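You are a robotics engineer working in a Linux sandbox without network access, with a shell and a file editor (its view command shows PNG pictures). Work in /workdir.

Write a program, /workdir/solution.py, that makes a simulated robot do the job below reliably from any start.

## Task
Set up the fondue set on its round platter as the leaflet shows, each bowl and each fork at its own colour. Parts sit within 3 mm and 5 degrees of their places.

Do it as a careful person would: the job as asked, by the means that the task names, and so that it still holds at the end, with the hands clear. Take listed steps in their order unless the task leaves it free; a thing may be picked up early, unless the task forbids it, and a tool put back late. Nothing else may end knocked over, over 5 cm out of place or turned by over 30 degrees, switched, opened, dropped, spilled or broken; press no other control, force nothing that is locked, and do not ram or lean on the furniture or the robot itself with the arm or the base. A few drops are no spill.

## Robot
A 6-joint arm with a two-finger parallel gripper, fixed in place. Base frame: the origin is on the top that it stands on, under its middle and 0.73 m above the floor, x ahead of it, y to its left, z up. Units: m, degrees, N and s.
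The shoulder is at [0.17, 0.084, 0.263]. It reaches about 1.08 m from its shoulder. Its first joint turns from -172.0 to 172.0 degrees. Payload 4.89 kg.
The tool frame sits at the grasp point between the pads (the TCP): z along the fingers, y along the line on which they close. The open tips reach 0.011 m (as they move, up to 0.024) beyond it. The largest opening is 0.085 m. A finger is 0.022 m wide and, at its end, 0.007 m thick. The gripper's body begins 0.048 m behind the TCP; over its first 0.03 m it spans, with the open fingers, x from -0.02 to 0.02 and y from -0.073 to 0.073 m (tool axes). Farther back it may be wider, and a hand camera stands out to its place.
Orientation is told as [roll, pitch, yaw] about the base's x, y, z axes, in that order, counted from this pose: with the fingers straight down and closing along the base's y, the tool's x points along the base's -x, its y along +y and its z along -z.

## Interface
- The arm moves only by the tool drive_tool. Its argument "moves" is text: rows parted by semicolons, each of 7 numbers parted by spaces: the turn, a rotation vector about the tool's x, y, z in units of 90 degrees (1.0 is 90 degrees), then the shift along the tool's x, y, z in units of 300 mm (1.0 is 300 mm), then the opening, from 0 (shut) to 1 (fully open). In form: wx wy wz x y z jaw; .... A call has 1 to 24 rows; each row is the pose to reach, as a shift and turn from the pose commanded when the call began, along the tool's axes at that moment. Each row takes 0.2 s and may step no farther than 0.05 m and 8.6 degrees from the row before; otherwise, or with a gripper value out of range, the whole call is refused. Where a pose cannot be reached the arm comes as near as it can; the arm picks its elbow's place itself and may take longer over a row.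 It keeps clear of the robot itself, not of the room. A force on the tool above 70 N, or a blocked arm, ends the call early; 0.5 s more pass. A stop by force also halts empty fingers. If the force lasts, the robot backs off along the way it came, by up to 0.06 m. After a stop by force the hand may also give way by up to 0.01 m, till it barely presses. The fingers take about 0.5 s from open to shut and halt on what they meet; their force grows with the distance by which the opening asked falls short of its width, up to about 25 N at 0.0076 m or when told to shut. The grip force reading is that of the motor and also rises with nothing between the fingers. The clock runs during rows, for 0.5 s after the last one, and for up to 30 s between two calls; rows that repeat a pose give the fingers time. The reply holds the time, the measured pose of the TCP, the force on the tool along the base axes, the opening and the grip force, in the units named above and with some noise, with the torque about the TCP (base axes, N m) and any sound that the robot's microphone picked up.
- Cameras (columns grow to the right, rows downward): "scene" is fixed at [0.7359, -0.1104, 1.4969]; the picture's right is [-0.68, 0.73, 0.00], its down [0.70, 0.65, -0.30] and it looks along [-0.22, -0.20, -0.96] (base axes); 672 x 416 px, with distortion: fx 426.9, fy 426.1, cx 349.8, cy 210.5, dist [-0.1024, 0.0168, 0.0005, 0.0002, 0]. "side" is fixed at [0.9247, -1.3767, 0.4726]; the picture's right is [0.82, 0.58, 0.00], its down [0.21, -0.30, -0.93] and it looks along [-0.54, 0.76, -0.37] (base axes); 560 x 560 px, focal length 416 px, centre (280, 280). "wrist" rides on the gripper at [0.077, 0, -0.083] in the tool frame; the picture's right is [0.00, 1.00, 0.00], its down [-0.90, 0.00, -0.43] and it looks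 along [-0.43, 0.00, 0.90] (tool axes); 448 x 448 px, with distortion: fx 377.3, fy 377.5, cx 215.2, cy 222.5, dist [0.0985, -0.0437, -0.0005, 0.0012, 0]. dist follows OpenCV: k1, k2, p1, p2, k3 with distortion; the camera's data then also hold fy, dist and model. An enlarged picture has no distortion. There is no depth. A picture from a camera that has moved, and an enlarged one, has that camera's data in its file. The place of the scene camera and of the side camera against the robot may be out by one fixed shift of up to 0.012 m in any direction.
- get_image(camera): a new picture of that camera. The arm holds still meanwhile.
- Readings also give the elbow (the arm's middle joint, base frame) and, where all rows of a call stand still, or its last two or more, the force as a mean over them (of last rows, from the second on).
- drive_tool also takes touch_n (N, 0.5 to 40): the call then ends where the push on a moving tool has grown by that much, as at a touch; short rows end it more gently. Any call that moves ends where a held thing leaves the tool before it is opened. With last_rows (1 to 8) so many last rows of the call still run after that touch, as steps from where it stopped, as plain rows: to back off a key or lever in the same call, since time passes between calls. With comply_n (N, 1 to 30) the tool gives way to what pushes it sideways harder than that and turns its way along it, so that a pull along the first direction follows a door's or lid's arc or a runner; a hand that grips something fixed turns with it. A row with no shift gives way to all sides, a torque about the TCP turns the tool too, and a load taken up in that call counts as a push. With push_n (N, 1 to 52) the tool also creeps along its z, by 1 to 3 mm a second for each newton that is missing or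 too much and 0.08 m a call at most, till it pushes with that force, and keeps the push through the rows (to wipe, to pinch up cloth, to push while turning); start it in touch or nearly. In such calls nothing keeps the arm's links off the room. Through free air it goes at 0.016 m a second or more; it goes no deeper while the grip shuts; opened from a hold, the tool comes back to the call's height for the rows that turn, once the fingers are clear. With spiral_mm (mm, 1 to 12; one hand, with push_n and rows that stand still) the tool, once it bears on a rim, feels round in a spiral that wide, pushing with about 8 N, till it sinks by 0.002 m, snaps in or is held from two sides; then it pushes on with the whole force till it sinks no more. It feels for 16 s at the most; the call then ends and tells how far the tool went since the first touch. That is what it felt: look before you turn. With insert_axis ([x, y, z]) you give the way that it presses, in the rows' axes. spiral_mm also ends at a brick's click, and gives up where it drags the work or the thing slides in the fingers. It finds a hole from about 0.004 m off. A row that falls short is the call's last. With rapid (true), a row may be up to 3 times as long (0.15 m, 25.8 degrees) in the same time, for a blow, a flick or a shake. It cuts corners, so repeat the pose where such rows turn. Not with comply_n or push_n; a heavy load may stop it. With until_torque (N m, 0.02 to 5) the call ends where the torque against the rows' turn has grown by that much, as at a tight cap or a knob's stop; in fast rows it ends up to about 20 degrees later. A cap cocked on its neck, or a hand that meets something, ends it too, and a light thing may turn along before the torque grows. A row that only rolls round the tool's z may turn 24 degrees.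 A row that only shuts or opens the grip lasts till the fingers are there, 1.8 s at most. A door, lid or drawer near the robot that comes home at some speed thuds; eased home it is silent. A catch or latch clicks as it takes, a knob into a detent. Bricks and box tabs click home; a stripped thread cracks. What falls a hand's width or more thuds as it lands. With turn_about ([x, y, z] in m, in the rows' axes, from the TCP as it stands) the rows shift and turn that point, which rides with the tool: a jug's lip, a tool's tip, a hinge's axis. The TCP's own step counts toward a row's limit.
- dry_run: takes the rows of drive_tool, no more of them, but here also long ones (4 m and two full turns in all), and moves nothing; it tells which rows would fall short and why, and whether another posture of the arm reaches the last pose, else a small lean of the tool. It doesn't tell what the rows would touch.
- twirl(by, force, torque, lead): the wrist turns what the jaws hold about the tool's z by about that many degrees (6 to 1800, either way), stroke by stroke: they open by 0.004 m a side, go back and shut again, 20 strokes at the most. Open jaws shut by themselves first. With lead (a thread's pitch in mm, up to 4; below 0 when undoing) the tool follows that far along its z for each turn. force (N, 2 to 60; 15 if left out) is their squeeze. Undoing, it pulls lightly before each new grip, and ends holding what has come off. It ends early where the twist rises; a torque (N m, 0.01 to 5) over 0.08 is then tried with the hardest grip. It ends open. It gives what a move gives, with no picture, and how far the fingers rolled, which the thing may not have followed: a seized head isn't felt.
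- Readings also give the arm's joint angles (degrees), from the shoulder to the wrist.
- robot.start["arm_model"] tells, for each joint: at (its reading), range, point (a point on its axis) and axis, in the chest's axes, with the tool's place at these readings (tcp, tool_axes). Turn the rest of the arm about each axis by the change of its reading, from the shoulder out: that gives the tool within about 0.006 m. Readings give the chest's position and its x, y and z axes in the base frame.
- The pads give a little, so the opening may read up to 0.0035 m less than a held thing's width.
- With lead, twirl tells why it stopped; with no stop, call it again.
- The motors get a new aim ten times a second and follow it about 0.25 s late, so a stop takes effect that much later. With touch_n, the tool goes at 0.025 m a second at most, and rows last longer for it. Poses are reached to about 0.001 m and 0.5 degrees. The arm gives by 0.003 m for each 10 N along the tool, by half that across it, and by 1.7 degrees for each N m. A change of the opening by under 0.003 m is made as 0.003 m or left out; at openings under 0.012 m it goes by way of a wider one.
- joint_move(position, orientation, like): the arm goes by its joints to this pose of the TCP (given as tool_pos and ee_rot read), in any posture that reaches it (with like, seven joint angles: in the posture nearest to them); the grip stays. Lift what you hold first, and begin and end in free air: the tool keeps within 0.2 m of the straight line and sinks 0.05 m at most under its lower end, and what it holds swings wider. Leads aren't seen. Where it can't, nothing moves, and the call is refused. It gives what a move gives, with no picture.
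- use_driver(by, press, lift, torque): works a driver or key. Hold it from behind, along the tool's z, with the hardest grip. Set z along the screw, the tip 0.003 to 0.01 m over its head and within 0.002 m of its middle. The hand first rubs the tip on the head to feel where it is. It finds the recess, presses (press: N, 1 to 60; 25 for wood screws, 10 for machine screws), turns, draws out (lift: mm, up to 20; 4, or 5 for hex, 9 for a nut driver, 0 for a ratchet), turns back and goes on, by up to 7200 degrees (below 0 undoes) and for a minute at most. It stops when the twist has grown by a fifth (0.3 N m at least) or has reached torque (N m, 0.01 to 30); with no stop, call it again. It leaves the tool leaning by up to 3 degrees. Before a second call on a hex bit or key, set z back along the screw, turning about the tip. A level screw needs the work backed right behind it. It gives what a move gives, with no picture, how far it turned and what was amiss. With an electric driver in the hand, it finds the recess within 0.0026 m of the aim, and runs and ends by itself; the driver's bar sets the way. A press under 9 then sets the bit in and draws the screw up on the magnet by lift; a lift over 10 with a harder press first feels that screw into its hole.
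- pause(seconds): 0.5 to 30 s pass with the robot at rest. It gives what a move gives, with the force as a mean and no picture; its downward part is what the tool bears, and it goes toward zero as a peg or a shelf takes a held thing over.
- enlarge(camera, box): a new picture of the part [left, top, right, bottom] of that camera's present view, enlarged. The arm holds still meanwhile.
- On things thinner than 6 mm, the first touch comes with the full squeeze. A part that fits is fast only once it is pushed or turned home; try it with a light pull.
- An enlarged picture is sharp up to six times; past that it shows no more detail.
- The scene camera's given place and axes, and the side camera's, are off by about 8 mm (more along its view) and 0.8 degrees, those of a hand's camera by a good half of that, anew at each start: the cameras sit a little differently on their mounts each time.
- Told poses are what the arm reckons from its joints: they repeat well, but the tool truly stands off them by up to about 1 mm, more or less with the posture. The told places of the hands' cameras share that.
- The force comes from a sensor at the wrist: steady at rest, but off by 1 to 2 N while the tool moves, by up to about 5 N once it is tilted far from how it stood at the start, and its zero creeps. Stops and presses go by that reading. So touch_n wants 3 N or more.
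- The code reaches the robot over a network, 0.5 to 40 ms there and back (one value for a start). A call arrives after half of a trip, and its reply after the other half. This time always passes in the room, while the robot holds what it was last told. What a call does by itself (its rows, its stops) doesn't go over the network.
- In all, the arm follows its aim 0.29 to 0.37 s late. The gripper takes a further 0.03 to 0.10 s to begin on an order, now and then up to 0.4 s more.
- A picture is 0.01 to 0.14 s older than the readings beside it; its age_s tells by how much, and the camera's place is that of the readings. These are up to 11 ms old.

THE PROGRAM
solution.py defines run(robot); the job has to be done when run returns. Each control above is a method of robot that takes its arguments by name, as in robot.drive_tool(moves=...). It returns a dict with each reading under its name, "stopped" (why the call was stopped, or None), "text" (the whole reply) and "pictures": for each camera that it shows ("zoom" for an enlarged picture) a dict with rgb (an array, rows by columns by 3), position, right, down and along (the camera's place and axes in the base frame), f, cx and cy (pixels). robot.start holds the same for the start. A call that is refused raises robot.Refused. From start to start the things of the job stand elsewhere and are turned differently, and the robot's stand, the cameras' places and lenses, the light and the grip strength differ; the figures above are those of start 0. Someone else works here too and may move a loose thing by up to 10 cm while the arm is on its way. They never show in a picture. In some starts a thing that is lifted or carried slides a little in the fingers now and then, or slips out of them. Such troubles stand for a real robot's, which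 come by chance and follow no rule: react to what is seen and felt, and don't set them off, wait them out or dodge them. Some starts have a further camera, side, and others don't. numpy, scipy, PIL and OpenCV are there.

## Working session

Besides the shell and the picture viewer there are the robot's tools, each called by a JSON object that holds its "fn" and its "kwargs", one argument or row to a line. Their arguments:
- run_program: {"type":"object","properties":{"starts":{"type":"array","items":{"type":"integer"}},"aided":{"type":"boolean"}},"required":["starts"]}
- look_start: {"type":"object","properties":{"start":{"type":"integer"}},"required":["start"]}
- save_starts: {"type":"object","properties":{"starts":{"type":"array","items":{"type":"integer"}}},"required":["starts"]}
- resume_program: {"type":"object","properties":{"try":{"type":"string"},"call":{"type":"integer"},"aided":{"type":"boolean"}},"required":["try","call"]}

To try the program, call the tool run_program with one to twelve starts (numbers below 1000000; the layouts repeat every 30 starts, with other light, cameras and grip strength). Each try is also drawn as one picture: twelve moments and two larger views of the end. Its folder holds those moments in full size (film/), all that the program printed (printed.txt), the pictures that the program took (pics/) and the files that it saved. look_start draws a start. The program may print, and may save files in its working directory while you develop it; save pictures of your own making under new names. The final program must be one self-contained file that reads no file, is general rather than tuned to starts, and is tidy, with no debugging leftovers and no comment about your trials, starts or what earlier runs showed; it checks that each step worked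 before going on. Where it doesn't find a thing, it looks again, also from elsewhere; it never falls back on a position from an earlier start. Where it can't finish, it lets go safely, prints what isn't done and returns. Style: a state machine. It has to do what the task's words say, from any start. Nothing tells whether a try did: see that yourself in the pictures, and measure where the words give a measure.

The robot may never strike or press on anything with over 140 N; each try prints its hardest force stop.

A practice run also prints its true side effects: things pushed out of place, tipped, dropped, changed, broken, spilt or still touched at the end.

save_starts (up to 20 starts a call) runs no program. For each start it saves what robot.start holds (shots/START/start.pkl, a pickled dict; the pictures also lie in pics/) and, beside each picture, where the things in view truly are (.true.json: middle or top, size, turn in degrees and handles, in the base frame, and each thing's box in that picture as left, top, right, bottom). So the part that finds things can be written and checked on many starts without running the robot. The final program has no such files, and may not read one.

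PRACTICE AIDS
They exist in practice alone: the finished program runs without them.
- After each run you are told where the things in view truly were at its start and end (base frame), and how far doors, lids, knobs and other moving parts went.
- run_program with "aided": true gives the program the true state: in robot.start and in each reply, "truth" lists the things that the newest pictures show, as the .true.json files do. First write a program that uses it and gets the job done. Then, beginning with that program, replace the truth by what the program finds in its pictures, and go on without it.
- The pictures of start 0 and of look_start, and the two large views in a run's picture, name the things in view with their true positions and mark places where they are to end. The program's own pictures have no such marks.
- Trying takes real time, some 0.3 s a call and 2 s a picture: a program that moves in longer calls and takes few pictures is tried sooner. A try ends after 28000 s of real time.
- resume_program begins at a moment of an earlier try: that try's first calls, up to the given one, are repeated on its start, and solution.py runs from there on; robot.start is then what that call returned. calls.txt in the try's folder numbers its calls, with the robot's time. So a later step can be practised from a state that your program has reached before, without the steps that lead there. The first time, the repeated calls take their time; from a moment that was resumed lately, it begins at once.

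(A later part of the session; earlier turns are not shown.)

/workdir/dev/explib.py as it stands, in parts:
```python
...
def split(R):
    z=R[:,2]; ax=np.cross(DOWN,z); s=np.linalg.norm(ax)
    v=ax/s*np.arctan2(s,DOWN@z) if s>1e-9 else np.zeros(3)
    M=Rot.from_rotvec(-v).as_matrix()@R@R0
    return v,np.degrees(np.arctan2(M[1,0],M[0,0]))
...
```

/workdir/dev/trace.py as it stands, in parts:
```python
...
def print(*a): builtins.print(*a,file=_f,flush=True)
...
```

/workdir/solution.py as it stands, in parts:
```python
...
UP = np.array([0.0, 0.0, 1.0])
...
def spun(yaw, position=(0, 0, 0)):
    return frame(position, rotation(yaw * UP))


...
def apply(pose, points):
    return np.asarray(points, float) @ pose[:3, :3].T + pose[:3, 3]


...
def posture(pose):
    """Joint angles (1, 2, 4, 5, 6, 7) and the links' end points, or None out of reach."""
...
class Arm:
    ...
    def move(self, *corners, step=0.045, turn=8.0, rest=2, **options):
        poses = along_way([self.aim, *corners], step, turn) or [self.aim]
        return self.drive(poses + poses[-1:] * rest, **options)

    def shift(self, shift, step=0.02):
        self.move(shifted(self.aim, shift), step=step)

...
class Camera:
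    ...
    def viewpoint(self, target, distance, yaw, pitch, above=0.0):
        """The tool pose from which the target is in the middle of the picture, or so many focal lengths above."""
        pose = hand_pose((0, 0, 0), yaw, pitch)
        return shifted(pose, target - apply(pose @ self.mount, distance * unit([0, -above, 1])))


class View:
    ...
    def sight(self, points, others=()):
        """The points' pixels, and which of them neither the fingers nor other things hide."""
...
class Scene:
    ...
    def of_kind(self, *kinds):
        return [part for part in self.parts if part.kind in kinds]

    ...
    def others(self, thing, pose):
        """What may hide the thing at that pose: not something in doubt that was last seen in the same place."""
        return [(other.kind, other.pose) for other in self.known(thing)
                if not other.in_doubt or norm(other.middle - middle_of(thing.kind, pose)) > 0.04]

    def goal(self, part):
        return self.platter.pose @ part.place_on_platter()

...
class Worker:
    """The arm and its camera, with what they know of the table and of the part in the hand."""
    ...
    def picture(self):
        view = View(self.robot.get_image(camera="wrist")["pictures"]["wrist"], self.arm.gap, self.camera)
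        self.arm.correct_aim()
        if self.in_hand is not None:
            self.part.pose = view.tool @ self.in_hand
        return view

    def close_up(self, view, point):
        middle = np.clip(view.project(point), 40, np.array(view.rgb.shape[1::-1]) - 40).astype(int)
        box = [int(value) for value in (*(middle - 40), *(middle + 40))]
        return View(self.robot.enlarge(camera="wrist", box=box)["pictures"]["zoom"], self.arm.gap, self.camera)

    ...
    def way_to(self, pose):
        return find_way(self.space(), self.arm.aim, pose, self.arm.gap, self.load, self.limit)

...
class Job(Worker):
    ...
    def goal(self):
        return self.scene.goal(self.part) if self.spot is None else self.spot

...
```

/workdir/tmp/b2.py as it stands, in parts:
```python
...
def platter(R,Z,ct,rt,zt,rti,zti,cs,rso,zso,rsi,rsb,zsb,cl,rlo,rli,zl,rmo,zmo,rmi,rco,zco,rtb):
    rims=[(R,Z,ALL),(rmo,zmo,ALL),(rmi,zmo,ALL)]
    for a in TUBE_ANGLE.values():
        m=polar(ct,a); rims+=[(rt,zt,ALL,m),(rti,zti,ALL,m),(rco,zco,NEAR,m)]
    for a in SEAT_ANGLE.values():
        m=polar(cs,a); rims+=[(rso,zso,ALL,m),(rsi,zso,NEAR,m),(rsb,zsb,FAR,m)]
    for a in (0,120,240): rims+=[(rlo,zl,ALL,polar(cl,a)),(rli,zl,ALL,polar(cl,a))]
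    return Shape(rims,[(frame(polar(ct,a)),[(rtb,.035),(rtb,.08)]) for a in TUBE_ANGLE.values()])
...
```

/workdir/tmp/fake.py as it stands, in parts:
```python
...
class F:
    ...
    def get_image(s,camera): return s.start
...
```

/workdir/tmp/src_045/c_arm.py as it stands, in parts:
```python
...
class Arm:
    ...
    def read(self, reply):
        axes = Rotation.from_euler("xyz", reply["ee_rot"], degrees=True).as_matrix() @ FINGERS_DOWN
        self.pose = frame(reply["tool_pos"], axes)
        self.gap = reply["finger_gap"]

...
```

```bash
cd /workdir && sed -n 1,110p src/f_vision.py && sed -n 150,257p src/c_arm.py && cat dev/build.py dev/data.py && tail -3 runs/045_start235/calls.txt && head -2 tmp/m045.txt
```

```text
# ------------------------------------------------------------------ pictures and fitting shapes to them

# Ranges of hue (degrees), saturation and brightness.
COLOURS = dict(red=(-22, 11, 0.4, 1, 0.04, 2), yellow=(39, 68, 0.48, 1, 0.04, 2), green=(80, 170, 0.22, 1, 0.04, 2),
               blue=(195, 245, 0.28, 1, 0.04, 2), purple=(252, 320, 0.25, 1, 0.04, 2), white=(0, 360, 0, 0.22, 0.18, 2),
               brass=(33, 62, 0.3, 1, 0.04, 2), iron=(0, 360, 0, 0.25, 0, 0.55), steel=(0, 360, 0, 0.27, 0, 2),
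               wood=(5, 28, 0.3, 1, 0.04, 2), paper=(0, 360, 0, 0.17, 0.4, 2), table=(20, 90, 0.11, 0.44, 0.38, 2))
EDGE_CONTRAST = 5.0


def told_pose(picture):
    u, _, v = np.linalg.svd(np.array([picture["right"], picture["down"], picture["along"]]).T)
    return frame(picture["position"], u @ v)


def edge_tensor(rgb):
    """Products of the colour gradients; in deep shade, where the grain is strong, they are taken more coarsely."""
    tones = 16 * np.sqrt(rgb.astype(np.float32) + 4)
    fine, coarse = (cv2.GaussianBlur(tones, (0, 0), size) for size in (0.7, 1.6))
    brightest = cv2.blur(cv2.dilate(coarse.max(2), np.ones((9, 9))), (9, 9))
    shade = np.clip((135 - brightest) / 35, 0, 1)[..., None]
    gx, gy = (((1 - shade) * cv2.Scharr(fine, -1, *order) + 3 * shade * cv2.Scharr(coarse, -1, *order)) / 32
              for order in ((1, 0), (0, 1)))
    return np.dstack([(gx * gx).sum(2), (gx * gy).sum(2), (gy * gy).sum(2)])


class Camera:
    """The wrist camera: its told place on the tool, that place's error, and the gains that undo its colour cast."""

    def __init__(self, mount):
        self.mount, self.error, self.balance = mount, np.zeros(6), np.ones(3)

    def viewpoint(self, target, distance, yaw, pitch, above=0.0):
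        """The tool pose from which the target is in the middle of the picture, or so many focal lengths above."""
        pose = hand_pose((0, 0, 0), yaw, pitch)
        return shifted(pose, target - apply(pose @ self.mount, distance * unit([0, -above, 1])))


class View:
    """One undistorted picture of the wrist camera, with the fingers masked out."""

    def __init__(self, picture, gap, camera):
        self.camera, self.told = camera, told_pose(picture)
        self.tool = self.told @ inverse(camera.mount)
        f, cx, cy = picture["f"], picture["cx"] - 0.5, picture["cy"] - 0.5
        self.matrix = np.array([[f, 0, cx], [0, picture.get("fy", f), cy], [0, 0, 1]])
        self.rgb = np.ascontiguousarray(picture["rgb"])
        self.free = np.full(self.rgb.shape[:2], 255, np.uint8)
        if "dist" in picture:
            maps = cv2.initUndistortRectifyMap(self.matrix, np.array(picture["dist"], float), None, self.matrix,
                                               self.rgb.shape[1::-1], cv2.CV_32FC1)
            self.rgb = cv2.remap(self.rgb, *maps, cv2.INTER_CUBIC, borderMode=cv2.BORDER_REPLICATE)
            self.free = cv2.remap(self.free, *maps, cv2.INTER_NEAREST)
        for low, high in zip(*(corners[:3] for corners in hand_boxes(gap))):
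            for side in (1, -1):
                corners = np.array(list(itertools.product(*zip(low, high)))) * [1, side, 1]
                corners[:, 1] = side * np.maximum(side * corners[:, 1], gap / 2)
                pixels = self.project(apply(self.tool, corners))
                cv2.fillConvexPoly(self.free, cv2.convexHull(pixels.clip(-9000, 9000).astype(np.int32)), 0)
        self.free = cv2.erode(self.free, np.ones((5, 5), np.uint8), borderValue=0)
        self.tensor = edge_tensor(self.rgb)
        self.maps = {}

    @property
    def pose(self):
        return self.told @ nudged(self.camera.error)

    def project(self, points):
        rays = apply(inverse(self.pose), points) @ self.matrix.T
        return rays[..., :2] / np.maximum(rays[..., 2:], 1e-3)

    def scale(self, point):
        """Pixels to the metre at a point."""
        return self.matrix[0, 0] / norm(point - self.pose[:3, 3])

    @staticmethod
    def sample(image, pixels):
        flat = np.ascontiguousarray(pixels.reshape(len(pixels), -1, 2), np.float32)
        return cv2.remap(image, flat, None, cv2.INTER_LINEAR).reshape(pixels.shape[:-1] + image.shape[2:])

    def sight(self, points, others=()):
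        """The points' pixels, and which of them neither the fingers nor other things hide."""
        pixels, eye = self.project(points), self.pose[:3, 3]
        seen = self.sample(self.free, pixels) == 255
        middle = points.mean(0)
        size = norm(points - middle, axis=1).max()
        for kind, place in others:
            if seen.any() and line_distance(place[None, :3, 3], eye, middle)[0] < size + EXTENT[kind]:
                back = inverse(place)
                seen &= ~hidden(SOLIDS[kind], apply(back, eye), apply(back, points))
        return pixels, seen

    def edges(self, shape, pose, others=()):
        """The shape's edge points that are in sight, with their pixels and normals, and their share."""
        eye = self.pose[:3, 3]
        points, directions, shown = shape.edges(apply(inverse(pose), eye))
        points, directions = apply(pose, points[shown]), directions[shown] @ pose[:3, :3].T
        pixels, seen = self.sight(points, others)
        run = self.project(points + 1e-4 * directions / norm(directions, axis=1)[:, None]) - pixels
        normals = run[:, ::-1] * [1, -1] / (norm(run, axis=1)[:, None] + 1e-12)
        return points[seen], pixels[seen], normals[seen], seen.mean()

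    def across(self, pixels, normals, offsets):
        """Steepness across each edge at the offsets, and how clearly an edge runs that way there."""
        xx, xy, yy = np.moveaxis(self.sample(self.tensor, pixels[:, None] + offsets[:, None] * normals[:, None]), 2, 0)
        nx, ny = normals[:, :1], normals[:, 1:]
        power, total = np.maximum(xx * nx * nx + 2 * xy * nx * ny + yy * ny * ny, 0), xx + yy + 1e-6
        return np.sqrt(power), (power / total) ** 6 * total / (total + EDGE_CONTRAST ** 2)
    low, middle = min(start[2, 3], end[2, 3]), (start[:3, 3] + end[:3, 3]) / 2
    bends = [out for out in (0.035, 0.07, 0.11, 0.15) if middle[0] + out < limit]
    ways = itertools.product((0.015, 0.035, 0.05, 0.07, 0.12, 0.18, 0.25, 0.32), [0, *bends])
    for rise, out in sorted(ways, key=lambda way: way[0] + way[1] / 2):
        above_start, above_end = at_height(start, low + rise), at_height(end, low + rise)
        halfway = between(above_start, above_end, 0.01)
        bend = [shifted(halfway[len(halfway) // 2], [out, 0, 0])] if out else []
        yield [above_start, *bend, above_end]
    random = np.random.default_rng(0)
    for _ in range(120):
        z = low + random.uniform(0.02, 0.32)
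        via = np.minimum([*(middle[:2] + random.normal([0.06, 0], 0.1)), z], [limit, np.inf, np.inf])
        yield [at_height(start, z * random.integers(2)), frame(via, start[:3, :3]),
               frame(via, end[:3, :3]), at_height(end, z * random.integers(2))]


def find_way(space, start, end, gap, load, limit):
    """Corners of a short way between two poses, or None. Only near its ends may it be tight."""
    ends = [(pose[:3, 3], max(space.room([pose], gap, load), -0.03)) for pose in (start, end)]
    if ends[1][1] < 0:
        return None
    for wanted in (0.014, 0.004):
        for vias in detours(start, end, limit):
            corners = [start]
            for pose in vias + [end]:
                if not np.allclose(pose, corners[-1], atol=1e-4):
                    corners.append(pose)
            if all(max(space.room([pose], gap, load), -0.03)
                   >= min(wanted, *(room - 0.002 + 15 * wanted * norm(pose[:3, 3] - at) for at, room in ends))
                   for pose in along_way(corners, 0.015, 5.0)):
                return corners[1:]
    return None


# ------------------------------------------------------------------ driving the arm

class Setback(Exception):
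    """A step did not go as planned."""


class Arm:
    """Drives the tool by absolute poses and keeps track of the pose last commanded."""

    def __init__(self, robot):
        self.robot = robot
        self.read(robot.start)
        self.aim = self.pose
        self.opening = min(self.gap, FULL_OPENING)

    def read(self, reply):
        axes = Rotation.from_euler("xyz", reply["ee_rot"], degrees=True).as_matrix() @ FINGERS_DOWN
        self.pose = frame(reply["tool_pos"], axes)
        self.gap = reply["finger_gap"]

    def correct_aim(self):
        """Stops by touch leave the commanded pose a little unsure; the reading at rest helps to restore it."""
        self.aim = shifted(self.aim, 0.3 * (self.pose - self.aim)[:3, 3])

    def send(self, poses, **options):
        steps = [inverse(self.aim) @ pose for pose in poses]
        rows = [[*rotation_vector(step[:3, :3]) / 90, *step[:3, 3] / 0.3, self.opening / FULL_OPENING]
                for step in steps]
        reply = self.robot.drive_tool(moves=";".join(" ".join(f"{value:.5f}" for value in row) for row in rows),
                                      **options)
        self.read(reply)
        return reply

    def step_back(self, passed):
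        """Goes back from the limit of the arm's reach to the last pose that it passed before."""
        nearest = np.argmin([norm(pose - self.pose) for pose in passed])
        self.aim, back = self.pose, passed[max(nearest - 1, 0)]
        self.send(between(self.aim, back)[:22] + [back])

    def drive(self, poses, **options):
        """Runs through the poses, one to a row; tells whether a touch ended it early."""
        while poses:
            back = self.aim[:3, :3].T
            batch = list(itertools.takewhile(lambda pose: np.trace(back @ pose[:3, :3]) > -0.9, poses[:24]))
            poses = poses[len(batch):]
            reply = self.send(batch, **options)
            stopped, fell_short = reply["stopped"], "out of reach" in reply["text"]
            if stopped and "row's line" in stopped:
                line = batch[-1][:3, 3] - self.aim[:3, 3]
                done = (self.pose[:3, 3] - self.aim[:3, 3]) @ line / (line @ line + 1e-12)
                self.aim = shifted(self.aim, done * line)
                return True
            if fell_short:
                self.step_back([self.aim, *batch])
            if stopped or fell_short or norm(batch[-1][:3, 3] - self.pose[:3, 3]) > 0.015:
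                self.aim = self.pose
                raise Setback(stopped or "the arm fell short")
            self.aim = batch[-1]
        return False

    def move(self, *corners, step=0.045, turn=8.0, rest=2, **options):
        poses = along_way([self.aim, *corners], step, turn) or [self.aim]
        return self.drive(poses + poses[-1:] * rest, **options)

    def shift(self, shift, step=0.02):
        self.move(shifted(self.aim, shift), step=step)

    def feel(self, pose, force=3.0, step=0.003):
        """Creeps toward the pose; tells whether it met something on the way."""
        return self.move(pose, step=step, rest=0, touch_n=force)

    def set_opening(self, opening):
        self.opening = float(np.clip(opening, 0, FULL_OPENING))
        self.drive([self.aim] * 3)
import sys,glob
"""build.py [extra files...] : concatenates src/*.py (+ extra) into solution.py"""
args=sys.argv[1:]
src=sorted(glob.glob('src/*.py'))
if args and args[0].startswith('-'):
    src=[s for s in src if s[4] in args[0][1:]]; args=args[1:]
open('solution.py','w').write(''.join(open(f).read() for f in src+args))
import pickle,glob,sys,time
sys.path.insert(0,'dev')
for f in sorted(glob.glob('src/[a-g]_*.py')): exec(compile(open(f).read(),f,'exec'))
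from mont import mont
np.set_printoptions(suppress=True,precision=2,linewidth=160)
NAMES={'burner':'spirit burner','top':'burner top','stand':'iron pot stand','pot':'fondue pot','ring':'splash ring','platter':'fondue platter'}
TH=dict(burner=.03,top=.023,bowl=.036,stand=.088,pot=.085,ring=.028,fork=.23,platter=.082)
RUNS=['014_start16']+[f'016_start{s}' for s in (31,32,35,38,39,44)]
def load(run): return [(t,r) for t,r in pickle.load(open(f'runs/{run}/log.pkl','rb')) if 'wrist' in r['pictures'] or ('zoom' in r['pictures'] and r['pictures']['zoom']['rgb'].shape[0]==448)]
def mkview(r,cam):
    p=list(r['pictures'].values())[0]
    if cam.mount is None: cam.mount=inverse(r['tool'])@told_pose(p)
    return View(p,r['gap'],cam)
def truth(r,name):
    kind=name.split()[-1]; n=NAMES.get(kind) or name.replace(' bowl',' sauce bowl').replace(' fork',' fondue fork')
    for q in r['truth']:
        if q['name']==n: return spun(q['yaw'],q['centre'])@frame([-.048*(kind=="pot"),0,-TH[kind]/2]),q['tilt']
    return None,None
def draw(v,items,k=2,box=None):
    im=cv2.resize(v.rgb,None,fx=k,fy=k,interpolation=cv2.INTER_CUBIC)
    for shape,pose,*o in items:
        for u in (v.edges(shape,pose,*o)[1]+.5)*k-.5: cv2.circle(im,tuple(int(round(a*16)) for a in u),16,(0,255,255),-1,cv2.LINE_AA,4)
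    return im
def loadcam(run):
    c=Camera(None); c.error=pickle.load(open('tmp/cams.pkl','rb'))[run]; return c
def scene_at(run,call,state=None):
    c=[s for s in pickle.load(open(f'runs/{run}/states.pkl','rb')) if s[0]<=call and state in(None,s[1])][-1]; d=pickle.loads(c[2])
    S=Scene(); S.leaflet=d['leaflet']; cam=Camera(None); cam.__dict__.update(d['camera'])
    for t,q in zip(S.things,d['things']): t.__dict__.update(q)
    return S,cam,{t.name:t for t in S.things},d
_L={}
def pics(run,a,b=None):
    if run not in _L: _L.clear(); _L[run]=pickle.load(open(f'runs/{run}/log.pkl','rb'))
    return [(t,r) for t,r in _L[run] if a<=int(t.split('_')[0])<=(b or a)]
def views(run,cam,a,b=None): return [mkview(r,cam) for t,r in pics(run,a,b)]
722 1230.2 s get_image
723 1231.9 s drive_tool
724 1233.6 s drive_tool
222|268 473 88|268 474|268 473|268 473 -152|293 433 58|269 473 -91|160 470|163 407|217 378|273 347|325 381|381 413|375 476|377 539|319 568|266 599
224|310 490 89|311 490|310 490|311 490 89|335 448 60|310 489 -91|203 488|205 425|258 395|315 364|366 396|423 429|418 492|420 554|363 584|306 616
```

```bash
cd /workdir && sed -n 1,110p src/g_scene.py && cat dev/resume.py && ls shots | head -3 && python3 - <<'E'
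import json,glob
f=sorted(glob.glob('shots/*/pics/*scene*.true.json'))[0]
print(f); print(open(f).read()[:1500])
E
```

```text
# ------------------------------------------------------------------ what is known of the table

SURE, LIKELY = 0.52, 0.40


def levelled(kind, pose):
    """The upright pose that has its top where the given one has."""
    return spun(yaw_of(pose), top_of(kind, pose) - HEIGHT[kind] * UP)


def slid(pose, tool, x, z, roll, pitch):
    """A held part's pose after a shift along and a turn about the tool's axes."""
    return tool @ frame((x, 0, z), rotation([roll, pitch, 0])) @ inverse(tool) @ pose


def swung(pose, pivot, end, place):
    """A fork's pose after a swing about one point of its axis that brings another, its end, toward a place."""
    turn = rotation(swing(apply(pose, end) - apply(pose, pivot), place - apply(pose, pivot)))
    return frame(apply(pose, pivot), turn @ pose[:3, :3]) @ frame(-pivot)


def is_glossy(kind, pose, views):
    """Whether the inside shows sharp glints, as a glazed bowl does and the burner's wadding does not."""
    top, glints = top_of(kind, pose), []
    inside = np.vstack([circle(r, int(r / 0.0004) + 1, top - 0.004 * UP) for r in np.arange(0, 0.019, 0.002)])
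    for view in views:
        pixels, seen = view.sight(inside)
        if seen.mean() > 0.8:
            grey, scale = view.rgb.astype(np.float32).mean(2), view.scale(top)
            fine, coarse = (cv2.GaussianBlur(grey, (0, 0), size * scale) for size in (0.0007, 0.002))
            detail = view.sample(fine - coarse, pixels[seen])
            glints.append(detail.max() / (np.median(abs(detail)) + 1e-6))
    return bool(glints) and np.mean(glints) > 10


def is_bare_table(spot, radius, views):
    around = np.vstack([circle(radius, 24, spot), spot])
    shares = [view.sample(view.colour("table"), pixels).mean() / 255
              for view in views for pixels, seen in [view.sight(around)] if seen.all()]
    return bool(shares) and np.median(shares) > 0.9


class Scene:
    """The things on the table, and how they are found and followed in pictures."""

    def __init__(self):
        self.platter, self.rack = Thing("platter"), Thing("rack")
        self.steps = [[Thing("burner")], [Thing("top")], [Thing("bowl", colour) for colour in SEAT_ANGLE],
                      [Thing("stand")], [Thing("pot")], [Thing("ring")],
                      [Thing("fork", colour) for colour in TUBE_ANGLE]]
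        self.parts = [part for step in self.steps for part in step]
        self.things = [self.platter, self.rack, *self.parts]
        self.leaflet, self.table_edge = np.zeros((0, 4)), np.inf

    def of_kind(self, *kinds):
        return [part for part in self.parts if part.kind in kinds]

    def known(self, *skip):
        return [thing for thing in self.things if thing.pose is not None and thing not in skip]

    def space(self, *skip):
        return Space(np.vstack([self.leaflet] + [thing.balls() for thing in self.known(*skip)]))

    def others(self, thing, pose):
        """What may hide the thing at that pose: not something in doubt that was last seen in the same place."""
        return [(other.kind, other.pose) for other in self.known(thing)
                if not other.in_doubt or norm(other.middle - middle_of(thing.kind, pose)) > 0.04]

    def goal(self, part):
        return self.platter.pose @ part.place_on_platter()

    def slots(self):
        return [self.rack.pose @ spun(90, (0, slot, TRAY_TOP)) for slot in SLOTS]

    def shape(self, thing):
        if thing is not self.platter:
            return SHAPES[thing.kind]
        return platter_shape(tuple(bowl.colour for bowl in self.of_kind("bowl") if not bowl.placed),
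                             not self.parts[0].placed)

    def tray_margin(self, point):
        """How far within the tray's edges the point lies."""
        x, y, _ = apply(inverse(self.rack.pose), point)
        return min(x - TRAY[0], TRAY[1] - x, y - TRAY[2], TRAY[3] - y)

    def is_over_platter(self, point):
        return self.platter.pose is not None and norm((point - self.platter.position)[:2]) < 0.14

    def level_under(self, point):
        """The height of what bears a part there; off the platter and tray, between the table's and a mat's."""
        if self.is_over_platter(point):
            return PLATTER_TOP
        return TRAY_TOP if self.tray_margin(point) > 0 else 0.003

    def borne_by(self, thing):
        if thing is self.platter:
            return [part for part in self.parts if part.placed]
        if thing is self.rack and thing.pose is not None:
            return [part for part in self.known(thing, self.platter) if self.tray_margin(part.position) > 0.008]
        return []

    def put(self, thing, pose):
        """Notes a thing's pose; what it bears goes along with it."""
        for part in self.borne_by(thing):
            part.pose = pose @ inverse(thing.pose) @ part.pose
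        thing.pose, thing.in_doubt, thing.looks = pose, False, 0

    def rate(self, thing, pose, views):
"""resume.py RUN CALL [STATE] [maxcalls]: builds solution.py that goes on from the state that began after CALL calls"""
import sys,pickle,os
run,call=sys.argv[1],int(sys.argv[2])
c=[s for s in pickle.load(open(f'runs/{run}/states.pkl','rb')) if s[0]==call and (len(sys.argv)<4 or s[1]==sys.argv[3])][0]
os.system('python3 dev/build.py dev/trace.py')
open('solution.py','a').write(f"RESUME={(*c,int(sys.argv[4]) if len(sys.argv)>4 else 9999)!r}\n"); print(c[:2])
0
1
10
shots/0/pics/000_scene.true.json
{"time_s": 0.0, "things": [{"name": "fondue platter", "centre": [0.288, -0.479, 0.041], "size": [0.29, 0.29, 0.082], "yaw": 90.0, "tilt": 0, "foot_top_z": [0.0, 0.082], "box": [321, 145, 395, 220]}, {"name": "spirit burner", "centre": [0.443, -0.263, 0.023], "size": [0.058, 0.058, 0.03], "yaw": 90.0, "tilt": 0, "foot_top_z": [0.008, 0.038], "box": [364, 241, 381, 259]}, {"name": "burner top", "centre": [0.355, -0.263, 0.02], "size": [0.06, 0.06, 0.023], "yaw": 90.0, "tilt": 0, "foot_top_z": [0.008, 0.031], "box": [380, 224, 397, 241]}, {"name": "iron pot stand", "centre": [0.417, -0.749, 0.052], "size": [0.132, 0.132, 0.088], "yaw": 99.0, "tilt": 0, "foot_top_z": [0.008, 0.096], "box": [258, 135, 295, 170]}, {"name": "fondue pot", "centre": [0.181, -0.881, 0.049], "size": [0.24, 0.14, 0.085], "yaw": -97.0, "tilt": 8, "foot_top_z": [-0.005, 0.102], "box": [277, 72, 324, 122]}, {"name": "splash ring", "centre": [0.468, -0.934, 0.022], "size": [0.128, 0.128, 0.028], "yaw": -90.0, "tilt": 7, "foot_top_z": [-0.003, 0.047], "box": [221, 125, 253, 155]}, {"name": "red sauce bowl", "centre": [0.355, -0.111, 0.026], "size": [0.058, 0.058, 0.036], "yaw": 90.0, "tilt": 0, "foot_top_z":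 [0.008, 0.044], "box": [413, 251, 431, 269]}, {"name": "red fondue fork", "centre": [0.247, -0.17, 0.123], "size": [0.012, 0.012, 0.23], "yaw": 90.0, "tilt": 0, "foot_top_z": [0.008, 0.238], "box": [430, 207, 442, 225]}, {"name": "yellow sauce bowl", "centre": [0.518, -0.206, 0.018], "size": [0.058, 0.058
```

```bash
cd /workdir && cat > dev/mkgauge.py <<'E'
"""mkgauge.py RUN MFILE: builds a solution.py that only takes enlarged side views of the forks at the end of a try"""
import sys,os,numpy as np
P={int(l.split('|')[0]):[float(x) for x in l.split('|')[1].split()] for l in open(sys.argv[2])}
os.system('python3 dev/build.py')
open('solution.py','a').write(f'''

PLATTERS={P!r}
def run(robot):
    first=robot.get_image(camera="wrist")
    class R:
        start={{**robot.start,"pictures":first["pictures"]}}
        def __getattr__(self,k): return getattr(robot,k)
    w=Worker(R()); S=w.scene
    w.arm.shift(max(0.4-w.arm.aim[2,3],0)*UP,step=.04)
    x,y,yaw=PLATTERS[WHICH]
    S.platter.pose=spun(yaw,(x/1e3,-y/1e3,0))
    for p in S.parts: p.pose=S.goal(p); p.is_set=True; p.in_doubt=False
    for yaw in (0,-60,-120,-180,60,120):
        pose=w.camera.viewpoint(S.platter.position+.1*UP,.44,yaw,-10)
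        way=w.way_to(pose) if posture(pose) is not None else None
        if not way: print('no way',yaw); continue
        try: w.arm.move(*way)
        except Setback as e: print(yaw,e); continue
        v=w.picture()
        for f in S.of_kind("fork"):
            pt=apply(f.pose,.075*UP); px,seen=v.sight(apply(f.pose,np.outer([.03,.06,.11],UP)),S.others(f,f.pose)[1:])
            if seen.all(): w.close_up(v,pt); print(yaw,f.colour)
''')
open('solution.py','a').write(f"WHICH={int(sys.argv[3])}\n")
print(open(f'runs/{sys.argv[1]}_start{sys.argv[3]}/calls.txt').read().splitlines()[-1])
E
python3 dev/mkgauge.py 045 tmp/m045.txt 235; grep -n "def hand_pose" -A8 src/*.py
```

```text
724 1233.6 s drive_tool
src/a_geometry.py:87:def hand_pose(position, yaw, pitch=0.0, roll=0.0):
src/a_geometry.py-88-    """Fingers down, turned by yaw, then pitched about the closing line and rolled."""
src/a_geometry.py-89-    axes = rotation(yaw * UP) @ FINGERS_DOWN @ rotation([0, pitch, 0]) @ rotation([roll, 0, 0])
src/a_geometry.py-90-    return frame(position, axes)
src/a_geometry.py-91-
src/a_geometry.py-92-
src/a_geometry.py-93-def circle(radius, count, centre=(0, 0, 0), start=0.0):
src/a_geometry.py-94-    a = start + np.arange(count) * 2 * np.pi / count
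src/a_geometry.py-95-    return np.stack([radius * np.cos(a), radius * np.sin(a), 0 * a], 1) + centre
```

```bash
cd /workdir && tail -4 solution.py && ls -d runs/04[5-9]* | tail -4
```

```text
        for f in S.of_kind("fork"):
            pt=apply(f.pose,.075*UP); px,seen=v.sight(apply(f.pose,np.outer([.03,.06,.11],UP)),S.others(f,f.pose)[1:])
            if seen.all(): w.close_up(v,pt); print(yaw,f.colour)
WHICH=235
runs/045_start238
runs/045_start239
runs/045_start240
runs/045_start241
```

{"fn": "resume_program", "kwargs": {
  "try": "045_start235",
  "call": 724
}}

```text
start 235: the program ran to its end; ended at 1266 s after 33 calls; force stops 0; side effects: none; picture: runs/046_start235/film.png
truly, at the start (base frame, m): fondue platter middle [0.299, -0.478, 0.041], turned 89.0 degrees; spirit burner middle [0.443, -0.263, 0.023], turned 90.0 degrees; burner top middle [0.355, -0.263, 0.02], turned 90.0 degrees; iron pot stand middle [0.431, -0.741, 0.052], turned 92.0 degrees; fondue pot middle [0.215, -0.874, 0.052], turned -3.0 degrees; splash ring middle [0.438, -0.901, 0.022], turned 92.0 degrees; red sauce bowl middle [0.355, -0.111, 0.026], turned 90.0 degrees; red fondue fork middle [0.247, -0.17, 0.123], turned 90.0 degrees; yellow sauce bowl middle [0.443, -0.187, 0.026], turned 90.0 degrees; yellow fondue fork middle [0.247, -0.05, 0.123], turned 90.0 degrees; green sauce bowl middle [0.348, -0.03, 0.026], turned -97.0 degrees; green fondue fork middle [0.247, -0.25, 0.123], turned 90.0 degrees; blue sauce bowl middle [0.467, -0.031, 0.026], turned 77.0 degrees; blue fondue fork middle [0.247, -0.09, 0.123], turned 90.0 degrees; white sauce bowl middle [0.443, -0.111, 0.026], turned 90.0 degrees; white fondue fork middle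 [0.247, -0.13, 0.123], turned 90.0 degrees
truly, at the end (base frame, m): fondue platter middle [0.299, -0.478, 0.041], turned 89.0 degrees; spirit burner middle [0.299, -0.478, 0.037], turned 103.0 degrees; burner top middle [0.3, -0.478, 0.057], turned 89.0 degrees; iron pot stand middle [0.299, -0.478, 0.066], turned 89.0 degrees; fondue pot middle [0.325, -0.438, 0.145], turned 58.0 degrees; splash ring middle [0.3, -0.478, 0.195], turned 89.0 degrees; red sauce bowl middle [0.192, -0.476, 0.04], turned 28.0 degrees; red fondue fork middle [0.194, -0.413, 0.137], turned 87.0 degrees; yellow sauce bowl middle [0.247, -0.384, 0.04], turned 13.0 degrees; yellow fondue fork middle [0.304, -0.352, 0.137], turned 90.0 degrees; green sauce bowl middle [0.355, -0.385, 0.04], turned -99.0 degrees; green fondue fork middle [0.412, -0.416, 0.137], turned 86.0 degrees; blue sauce bowl middle [0.408, -0.48, 0.04], turned 76.0 degrees; blue fondue fork middle [0.41, -0.542, 0.137], turned 89.0 degrees; white sauce bowl middle [0.352, -0.572, 0.04], turned 148.0 degrees; white fondue fork middle [0.3, -0.604, 0.137], turned 88.0 degrees
0 red
0 purple
0 white
-60 red
-60 purple
-60 yellow
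-120 red
-120 yellow
-120 green
-180 blue
-180 green
60 purple
60 white
60 blue
120 white
120 blue
120 green
```

```bash
cd /workdir && ls runs/046_start235/pics | tail -50 | tr '\n' ' ' && cat dev/mont.py && python3 - <<'E'
import glob,cv2,numpy as np,json
fs=sorted(glob.glob('runs/046_start235/pics/*zoom*.png'),key=lambda f:int(f.split('/')[-1].split('_')[0]))[-17:]
ims=[cv2.resize(cv2.imread(f),(300,300)) for f in fs]+[np.zeros((300,300,3),np.uint8)]
cv2.imwrite('tmp/a.png',np.vstack([np.hstack(ims[i:i+6]) for i in (0,6,12)]))
print(open(fs[0][:-3]+'json').read())
E
```

```text
778_wrist.json 778_wrist.png 781_wrist.json 781_wrist.png 782_zoom.json 782_zoom.png 783_zoom.json 783_zoom.png 784_zoom.json 784_zoom.png 786_wrist.json 786_wrist.png 787_zoom.json 787_zoom.png 788_zoom.json 788_zoom.png 789_zoom.json 789_zoom.png 791_wrist.json 791_wrist.png 792_zoom.json 792_zoom.png 793_zoom.json 793_zoom.png 794_zoom.json 794_zoom.png 796_wrist.json 796_wrist.png 797_zoom.json 797_zoom.png 798_zoom.json 798_zoom.png 801_wrist.json 801_wrist.png 802_zoom.json 802_zoom.png 803_zoom.json 803_zoom.png 804_zoom.json 804_zoom.png 807_wrist.json 807_wrist.png 808_zoom.json 808_zoom.png 809_zoom.json 809_zoom.png 810_zoom.json 810_zoom.png import cv2,numpy as np,pickle,sys
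def mont(ims,out,cols=4,scale=1,labels=None):
    h=max(i.shape[0] for i in ims); w=max(i.shape[1] for i in ims)
    rows=-(-len(ims)//cols); M=np.zeros((rows*h,cols*w,3),np.uint8)
    for k,i in enumerate(ims):
        i=np.ascontiguousarray(i).copy()
        if i.ndim==2: i=np.dstack([i]*3)
        if labels: cv2.putText(i,str(labels[k]),(4,16),0,.55,(0,255,255),1,cv2.LINE_AA)
        M[k//cols*h:k//cols*h+i.shape[0],k%cols*w:k%cols*w+i.shape[1]]=i
    if scale!=1: M=cv2.resize(M,None,fx=scale,fy=scale,interpolation=cv2.INTER_AREA if scale<1 else cv2.INTER_CUBIC)
    cv2.imwrite(out,M[...,::-1])
def pics(run):
    L=pickle.load(open(f'runs/{run}/log.pkl','rb'))
    return {t:list(r['pictures'].values())[0] for t,r in L if r.get('pictures') and t!='start'}
if __name__=='__main__':
    P=pics(sys.argv[1]); tags=sys.argv[4:] or list(P)
    mont([P[t]['rgb'] for t in tags],sys.argv[2],int(sys.argv[3]),labels=tags)
{"position": [0.0422, -0.477, 0.4575], "right": [0.0019, 1.0, 0.001], "down": [0.815, -0.0022, 0.5795], "along": [0.5796, -0.0003, -0.815], "f": 2131.0, "cx": -121.7, "cy": 712.6, "age_s": 0.02}
```

View /workdir/tmp/a.png

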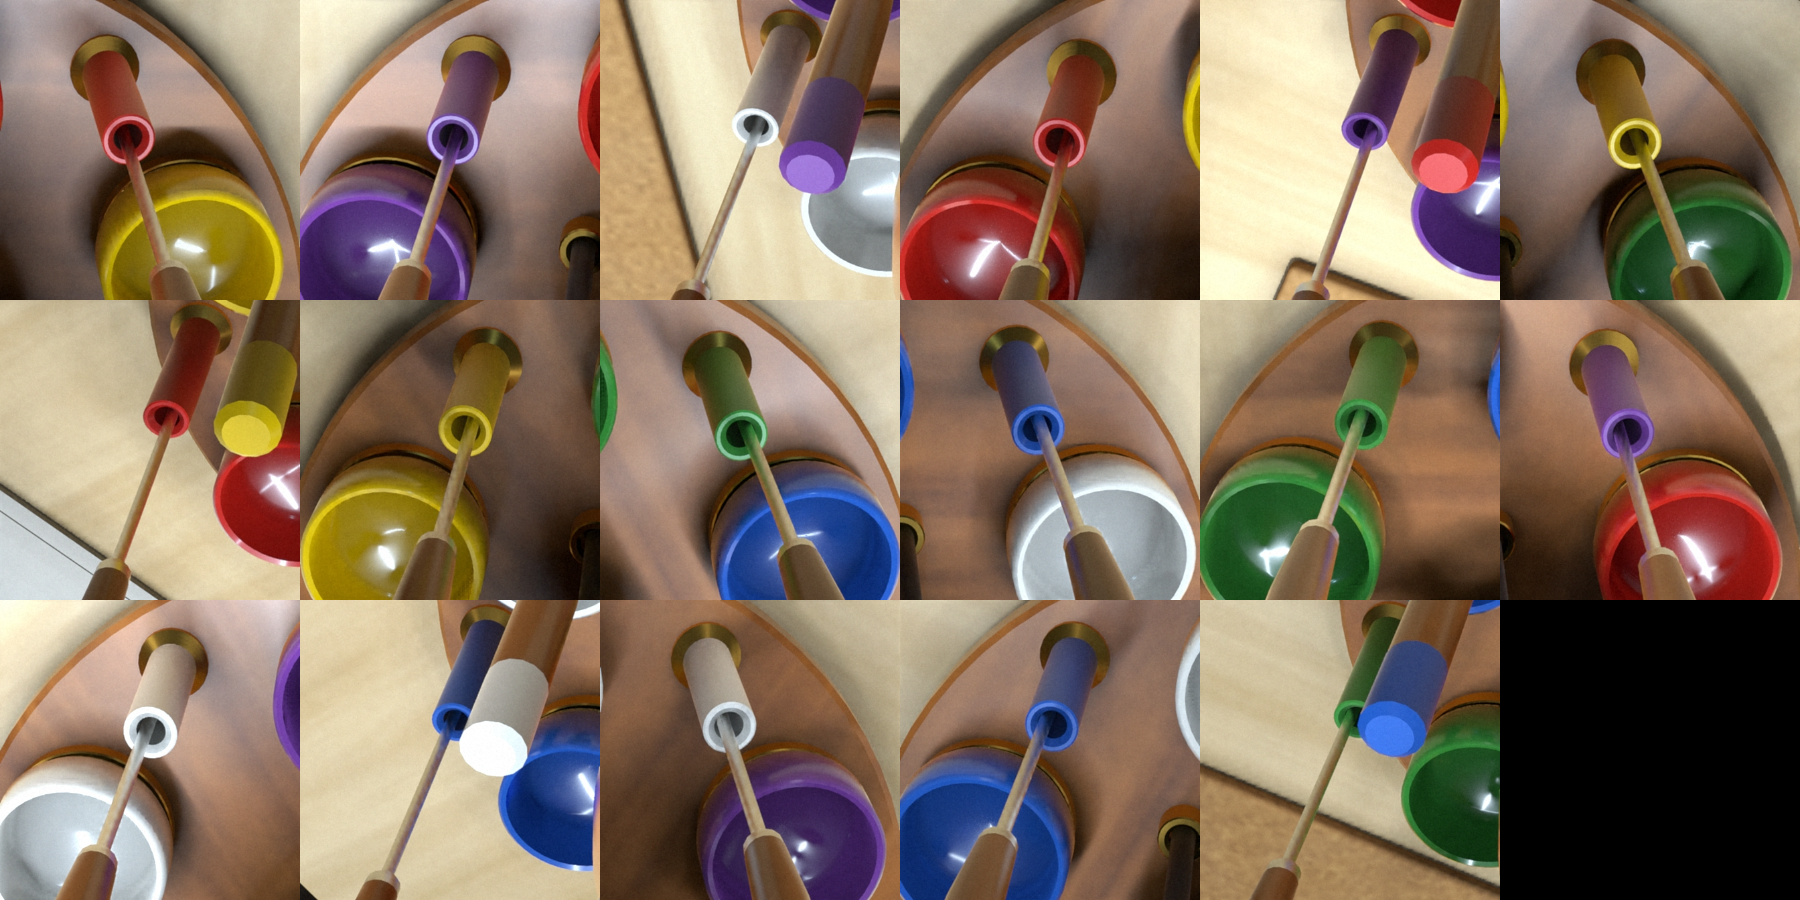

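```bash
cd /workdir && sed -n 110,262p src/f_vision.py && grep -n "def calibrate" -A22 src/g_scene.py && grep -n "def follow" -A32 src/g_scene.py
```

```text
        return np.sqrt(power), (power / total) ** 6 * total / (total + EDGE_CONTRAST ** 2)

    def colour(self, name):
        if name not in self.maps:
            balanced = (cv2.blur(self.rgb, (3, 3)) * self.camera.balance / 255).astype(np.float32)
            hue, saturation, value = cv2.split(cv2.cvtColor(balanced, cv2.COLOR_RGB2HSV))
            start, end, least, most, darkest, brightest = COLOURS[name]
            inside = ((hue - start) % 360 <= end - start) & (least <= saturation) & (saturation <= most)
            inside &= (darkest <= value) & (value <= brightest)
            is_plain = (self.free > 0) & (inside | (value > 0.06))
            self.maps[name] = np.where(is_plain, 255 * inside, 90).astype(np.uint8)
        return self.maps[name]

    def edge_map(self, sector, slack):
        """How clearly an edge faces one of twelve ways, within so many pixels of each pixel."""
        if (sector, slack) not in self.maps:
            xx, xy, yy = np.moveaxis(self.tensor, 2, 0)
            nx, ny, _ = polar(1, 15 * sector)
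            total = xx + yy + 1e-6
            facing = (xx * nx * nx + 2 * xy * nx * ny + yy * ny * ny) / total
            clear = facing ** 8 * total / (total + 2 * EDGE_CONTRAST ** 2)
            near = cv2.dilate(clear.astype(np.float32), np.ones((2 * slack + 1,) * 2))
            near = 0.7 * cv2.blur(near, (2 * slack + 1,) * 2) + 0.3 * near
            self.maps[sector, slack] = np.where(self.free, 255 * near, 80).astype(np.uint8)
        return self.maps[sector, slack]


def hidden(solids, eye, points):
    """Which points one of the cylinders hides from the eye."""
    blocked = np.zeros(len(points), bool)
    for start, end, radius in solids:
        length, axis = norm(end - start), unit(end - start)
        rays, offset = points - eye, eye - start
        rise = rays @ axis + 1e-12
        ends = np.sort([-(offset @ axis) / rise, (length - offset @ axis) / rise], 0).clip(0, 0.99)
        flat, base = rays - np.outer(rise, axis), offset - (offset @ axis) * axis
        share = np.clip(-(flat @ base) / ((flat * flat).sum(1) + 1e-12), *ends)
        blocked |= (ends[1] > ends[0]) & (norm(base + share[:, None] * flat, axis=1) < radius + 0.001)
    return blocked


def match(shape, pose, views, others=()):
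    """How well the edges in sight are borne out (0 to 1), and how much of the shape is in sight."""
    clear, share = [np.zeros(0)], 0.0
    for view in views:
        _, pixels, normals, seen = view.edges(shape, pose, others)
        share = max(share, seen)
        if len(pixels):
            slack = max(0.6, 0.0004 * view.scale(pose[:3, 3]))
            clear.append(view.across(pixels, normals, np.array([-slack, 0, slack]))[1].max(1))
    clear = np.concatenate(clear)
    return clear.sum() / (len(clear) + 3), share


def edge_gaps(view, shape, pose, reach, others):
    """Edge points, how far the picture's edges lie from them, their weights and their sensitivity."""
    points, pixels, normals, _ = view.edges(shape, pose, others)
    if not len(points):
        return np.zeros((0, 3)), np.zeros(0), np.zeros(0), np.zeros((0, 3))
    scale = view.scale(points.mean(0))
    width = max(reach * scale, 0.9)
    step = max(0.5, width / 6)
    offsets = step * np.arange(-np.ceil(2.2 * width / step), np.ceil(2.2 * width / step) + 1)
    steep, clear = view.across(pixels, normals, offsets)
    window = np.exp(-0.5 * (offsets / width) ** 2)
    if reach > 0.001:
        pull = clear ** 2 * window
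        gaps, weights = pull @ offsets / (pull.sum(1) + 1e-6), pull.max(1)
    else:
        peaks = (steep[:, 1:-1] >= steep[:, :-2]) & (steep[:, 1:-1] > steep[:, 2:])
        merit = peaks * (clear * np.sqrt(steep) * window)[:, 1:-1]
        row, best = np.arange(len(points)), merit.argmax(1) + 1
        before, at, after = steep[row, best - 1], steep[row, best], steep[row, best + 1]
        summit = 0.5 * (before - after) / np.minimum(before - 2 * at + after, -1e-6)
        gaps = offsets[best] + step * np.clip(summit, -1, 1)
        weights = (merit.max(1) > 0) * clear[row, best] / (1 + (gaps / width) ** 2) ** 2
    local = apply(inverse(view.pose), points)
    slope = np.c_[normals, -(normals * local[:, :2]).sum(1) / local[:, 2]] * (view.matrix[0, 0] / local[:, 2:])
    return points, gaps, weights / (0.5 + 0.0008 * scale) ** 2, slope @ view.pose[:3, :3].T


def nudged(change):
    return frame(change[:3], rotation(np.degrees(change[3:])))


def fit(shape, pose, views, spread, reach=0.004, others=(), about=None, camera=None):
    """Moves the shape onto the pictures' edges.

    spread tells how far it may be off: three shifts and three turns, in the frame about.
    With a camera, the camera's place on its mount is fitted too.
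    """
    about = frame(pose[:3, 3]) if about is None else about
    pivot = about[:3, 3]
    basis = np.kron(np.eye(2), about[:3, :3]) * np.r_[spread[:3], np.radians(spread[3:])]
    mount = np.r_[[0.006] * 3, np.radians([0.6] * 3)] * (camera is not None)
    start, amount = shifted(pose, -pivot), np.zeros(12)
    if camera:
        amount[6:] = camera.error / mount
    stages = [r for r in (0.012, 0.008, 0.005, 0.0035, 0.0025, 0.0017, 0.0012) if r <= reach]
    for stage in sorted(stages * 2, reverse=True) + [0.001, 0.0007, 0.0005, 0.0005]:
        normal, side = np.eye(12), -amount
        for view in views:
            points, gaps, weights, slope = edge_gaps(view, shape, pose, stage, others)
            eye, arms = view.pose, points - pivot - basis[:3] @ amount[:6]
            rows = np.c_[np.c_[slope, np.cross(arms, slope)] @ basis,
                         -np.c_[slope @ eye[:3, :3], np.cross(points - eye[:3, 3], slope) @ eye[:3, :3]] * mount]
            normal += rows.T @ (rows * weights[:, None])
            side = side + rows.T @ (gaps * weights) * (1.6 if stage > 0.001 else 1.0)
        amount += np.linalg.solve(normal, side)
        pose = shifted(nudged(basis @ amount[:6]) @ start, pivot)
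        if camera:
            camera.error = mount * amount[6:]
    return pose


def colour_share(shape, own_colour, pose, views, others=()):
    """How many of the shape's patches in sight have their colour (0 to 1)."""
    shares = [0.5]
    for view in views:
        for colour, points in shape.patches:
            pixels, seen = view.sight(apply(pose, points), others)
            shares += list(view.sample(view.colour(colour or own_colour), pixels)[seen] / 255)
    return np.mean(shares)


def sweep(shape, own_colour, guesses, views, span, step):
    """Slides each guessed pose over a square of the table; returns the best places, best first."""
    count = 2 * int(span / step) + 1
    grid = np.array([[step, 0, -step * (count // 2)], [0, step, -step * (count // 2)], [0, 0, 0]])
    found = []
    for guess, view in itertools.product(guesses, views):
        eye = view.pose
        points, directions, shown = shape.edges(apply(inverse(guess), eye[:3, 3]))
        chosen = np.flatnonzero(shown)[::int(shown.sum() / 60) + 1]
        points, directions = apply(guess, points[chosen]), directions[chosen] @ guess[:3, :3].T
        run = view.project(points + 1e-4 * directions) - view.project(points)
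        sectors = np.round(np.degrees(np.arctan2(-run[:, 0], run[:, 1])) / 15).astype(int) % 12
        slack = int(np.clip(0.8 * step * view.scale(guess[:3, 3]), 1, 6))
        edges = [(view.edge_map(sector, slack), point) for sector, point in zip(sectors, points)]
        colours = [(view.colour(colour or own_colour), point) for colour, points in shape.patches
                   for point in apply(guess, points)]
        lens, score = view.matrix @ eye[:3, :3].T, 1.0
        for layers, floor in ((edges, 0.0), (colours, 0.3)):
            total = np.zeros((count, count), np.float32)
            for image, point in layers:
                total += cv2.warpPerspective(image, lens @ (grid + np.outer(point - eye[:3, 3], UP)), (count, count),
                                             borderValue=50, flags=cv2.INTER_NEAREST | cv2.WARP_INVERSE_MAP)
            score = score * (floor + (1 - floor) * total / (255 * len(layers) + 1))
        for _ in range(4):
            row, column = np.unravel_index(score.argmax(), score.shape)
            found.append((score[row, column], shifted(guess, grid @ [column, row, 1])))
            cv2.circle(score, (int(column), int(row)), 5, 0, -1)
    return [pose for _, pose in sorted(found, key=lambda entry: -entry[0])]
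267:    def calibrate(self, camera, views):
268-        """Fits the camera's place on its mount to views of the platter, and its colours to the white seat."""
269-        self.platter.pose = fit(self.shape(self.platter), self.platter.pose, views, [0.01, 0.01, 1e-4, 0.01, 0.01, 2],
270-                                0.012, camera=camera)
271-        seat = apply(self.platter.pose, circle(0.012, 12, polar(SEAT_CIRCLE, SEAT_ANGLE["white"], 0.024)))
272-        whites = np.vstack([view.sample(view.rgb, view.project(seat))[view.sight(seat)[1]] for view in views])
273-        whites = sorted(whites[whites.min(1) > 0.7 * whites.max(1)].tolist(), key=sum)
274-        if len(whites) >= 12:
275-            white = np.median(whites[:len(whites) // 3], 0)
276-            camera.balance = white.mean() / white
277-            for view in views:
278-                view.maps.clear()
279-
280-    def in_hand(self, part, view):
281-        """The held part's pose near the one expected, and how well the picture bears it out."""
282-        shape, tool, others = SHAPES[part.kind], view.tool, self.others(part, part.pose)
283-
284-        def clearest(poses):
285-            return max(poses, key=lambda pose: match(shape, pose, [view])[0])
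286-
287-        if part.kind == "pot":
288-            rolled = (slid(part.pose, tool, 0, 0, roll, 0) for roll in range(-9, 10, 3))
289-            found = [clearest(fit(shape, pose, [view], [0.002, 0.002, 0.002, 2, 2, 1.5], 0.0035, (), tool)
190:    def follow(self, thing, views, reaches=(0.0035, 0.008)):
191-        """Tells whether the pictures show the thing near where it was, and notes its pose."""
192-        for reach in reaches:
193-            pose = self.examine(thing, thing.pose, views, reach)
194-            rating, share = self.rate(thing, pose, views)
195-            if rating > LIKELY and self.shows(thing, share) and self.is_possible(thing, pose, views):
196-                self.put(thing, pose)
197-                return True
198-        return False
199-
200-    def sightings(self, thing, views, centre, span):
201-        """Places around the centre where the pictures show the thing, as (rating, pose), best first."""
202-        turn = dict(platter=6, rack=4, pot=12, stand=30, ring=20, top=15).get(thing.kind, 360)
203-        level = 0.0 if thing.kind in ("platter", "rack") else self.level_under(centre)
204-        guesses = [spun(yaw, (*centre[:2], level)) for yaw in range(0, SYMMETRY[thing.kind] or 360, turn)]
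205-        least_share, tried, found = dict(pot=0.8, bowl=0.6, burner=0.6).get(thing.kind, 0.3), [], []
206-        for guess in sweep(self.shape(thing), thing.colour, guesses, views, span, 0.004):
207-            if len(tried) < 7 and all(norm(guess - other) > 0.012 for other in tried) and (
208-                    sum(norm(guess[:3, 3] - other[:3, 3]) < 0.03 for other in tried) < 3):
209-                tried.append(guess)
210-                if thing in self.parts:
211-                    guess = shifted(guess, (self.level_under(guess[:3, 3]) - level) * UP)
212-                pose = self.examine(thing, guess, views, 0.008, any_yaw=True)
213-                rating, share = self.rate(thing, pose, views)
214-                if share > least_share and self.is_possible(thing, pose, views):
215-                    found.append((rating, pose))
216-        return sorted(found, key=lambda entry: -entry[0])
217-
218-    def search(self, thing, views, centre, span, needed=SURE):
219-        """Tells whether the pictures show the thing around the centre, and notes its pose."""
220-        for rating, pose in self.sightings(thing, views, centre, span):
221-            is_pale = thing.name in ("burner", "white bowl")
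222-            if rating > needed and not (is_pale and is_glossy(thing.kind, pose, views) != (thing.kind == "bowl")):
```

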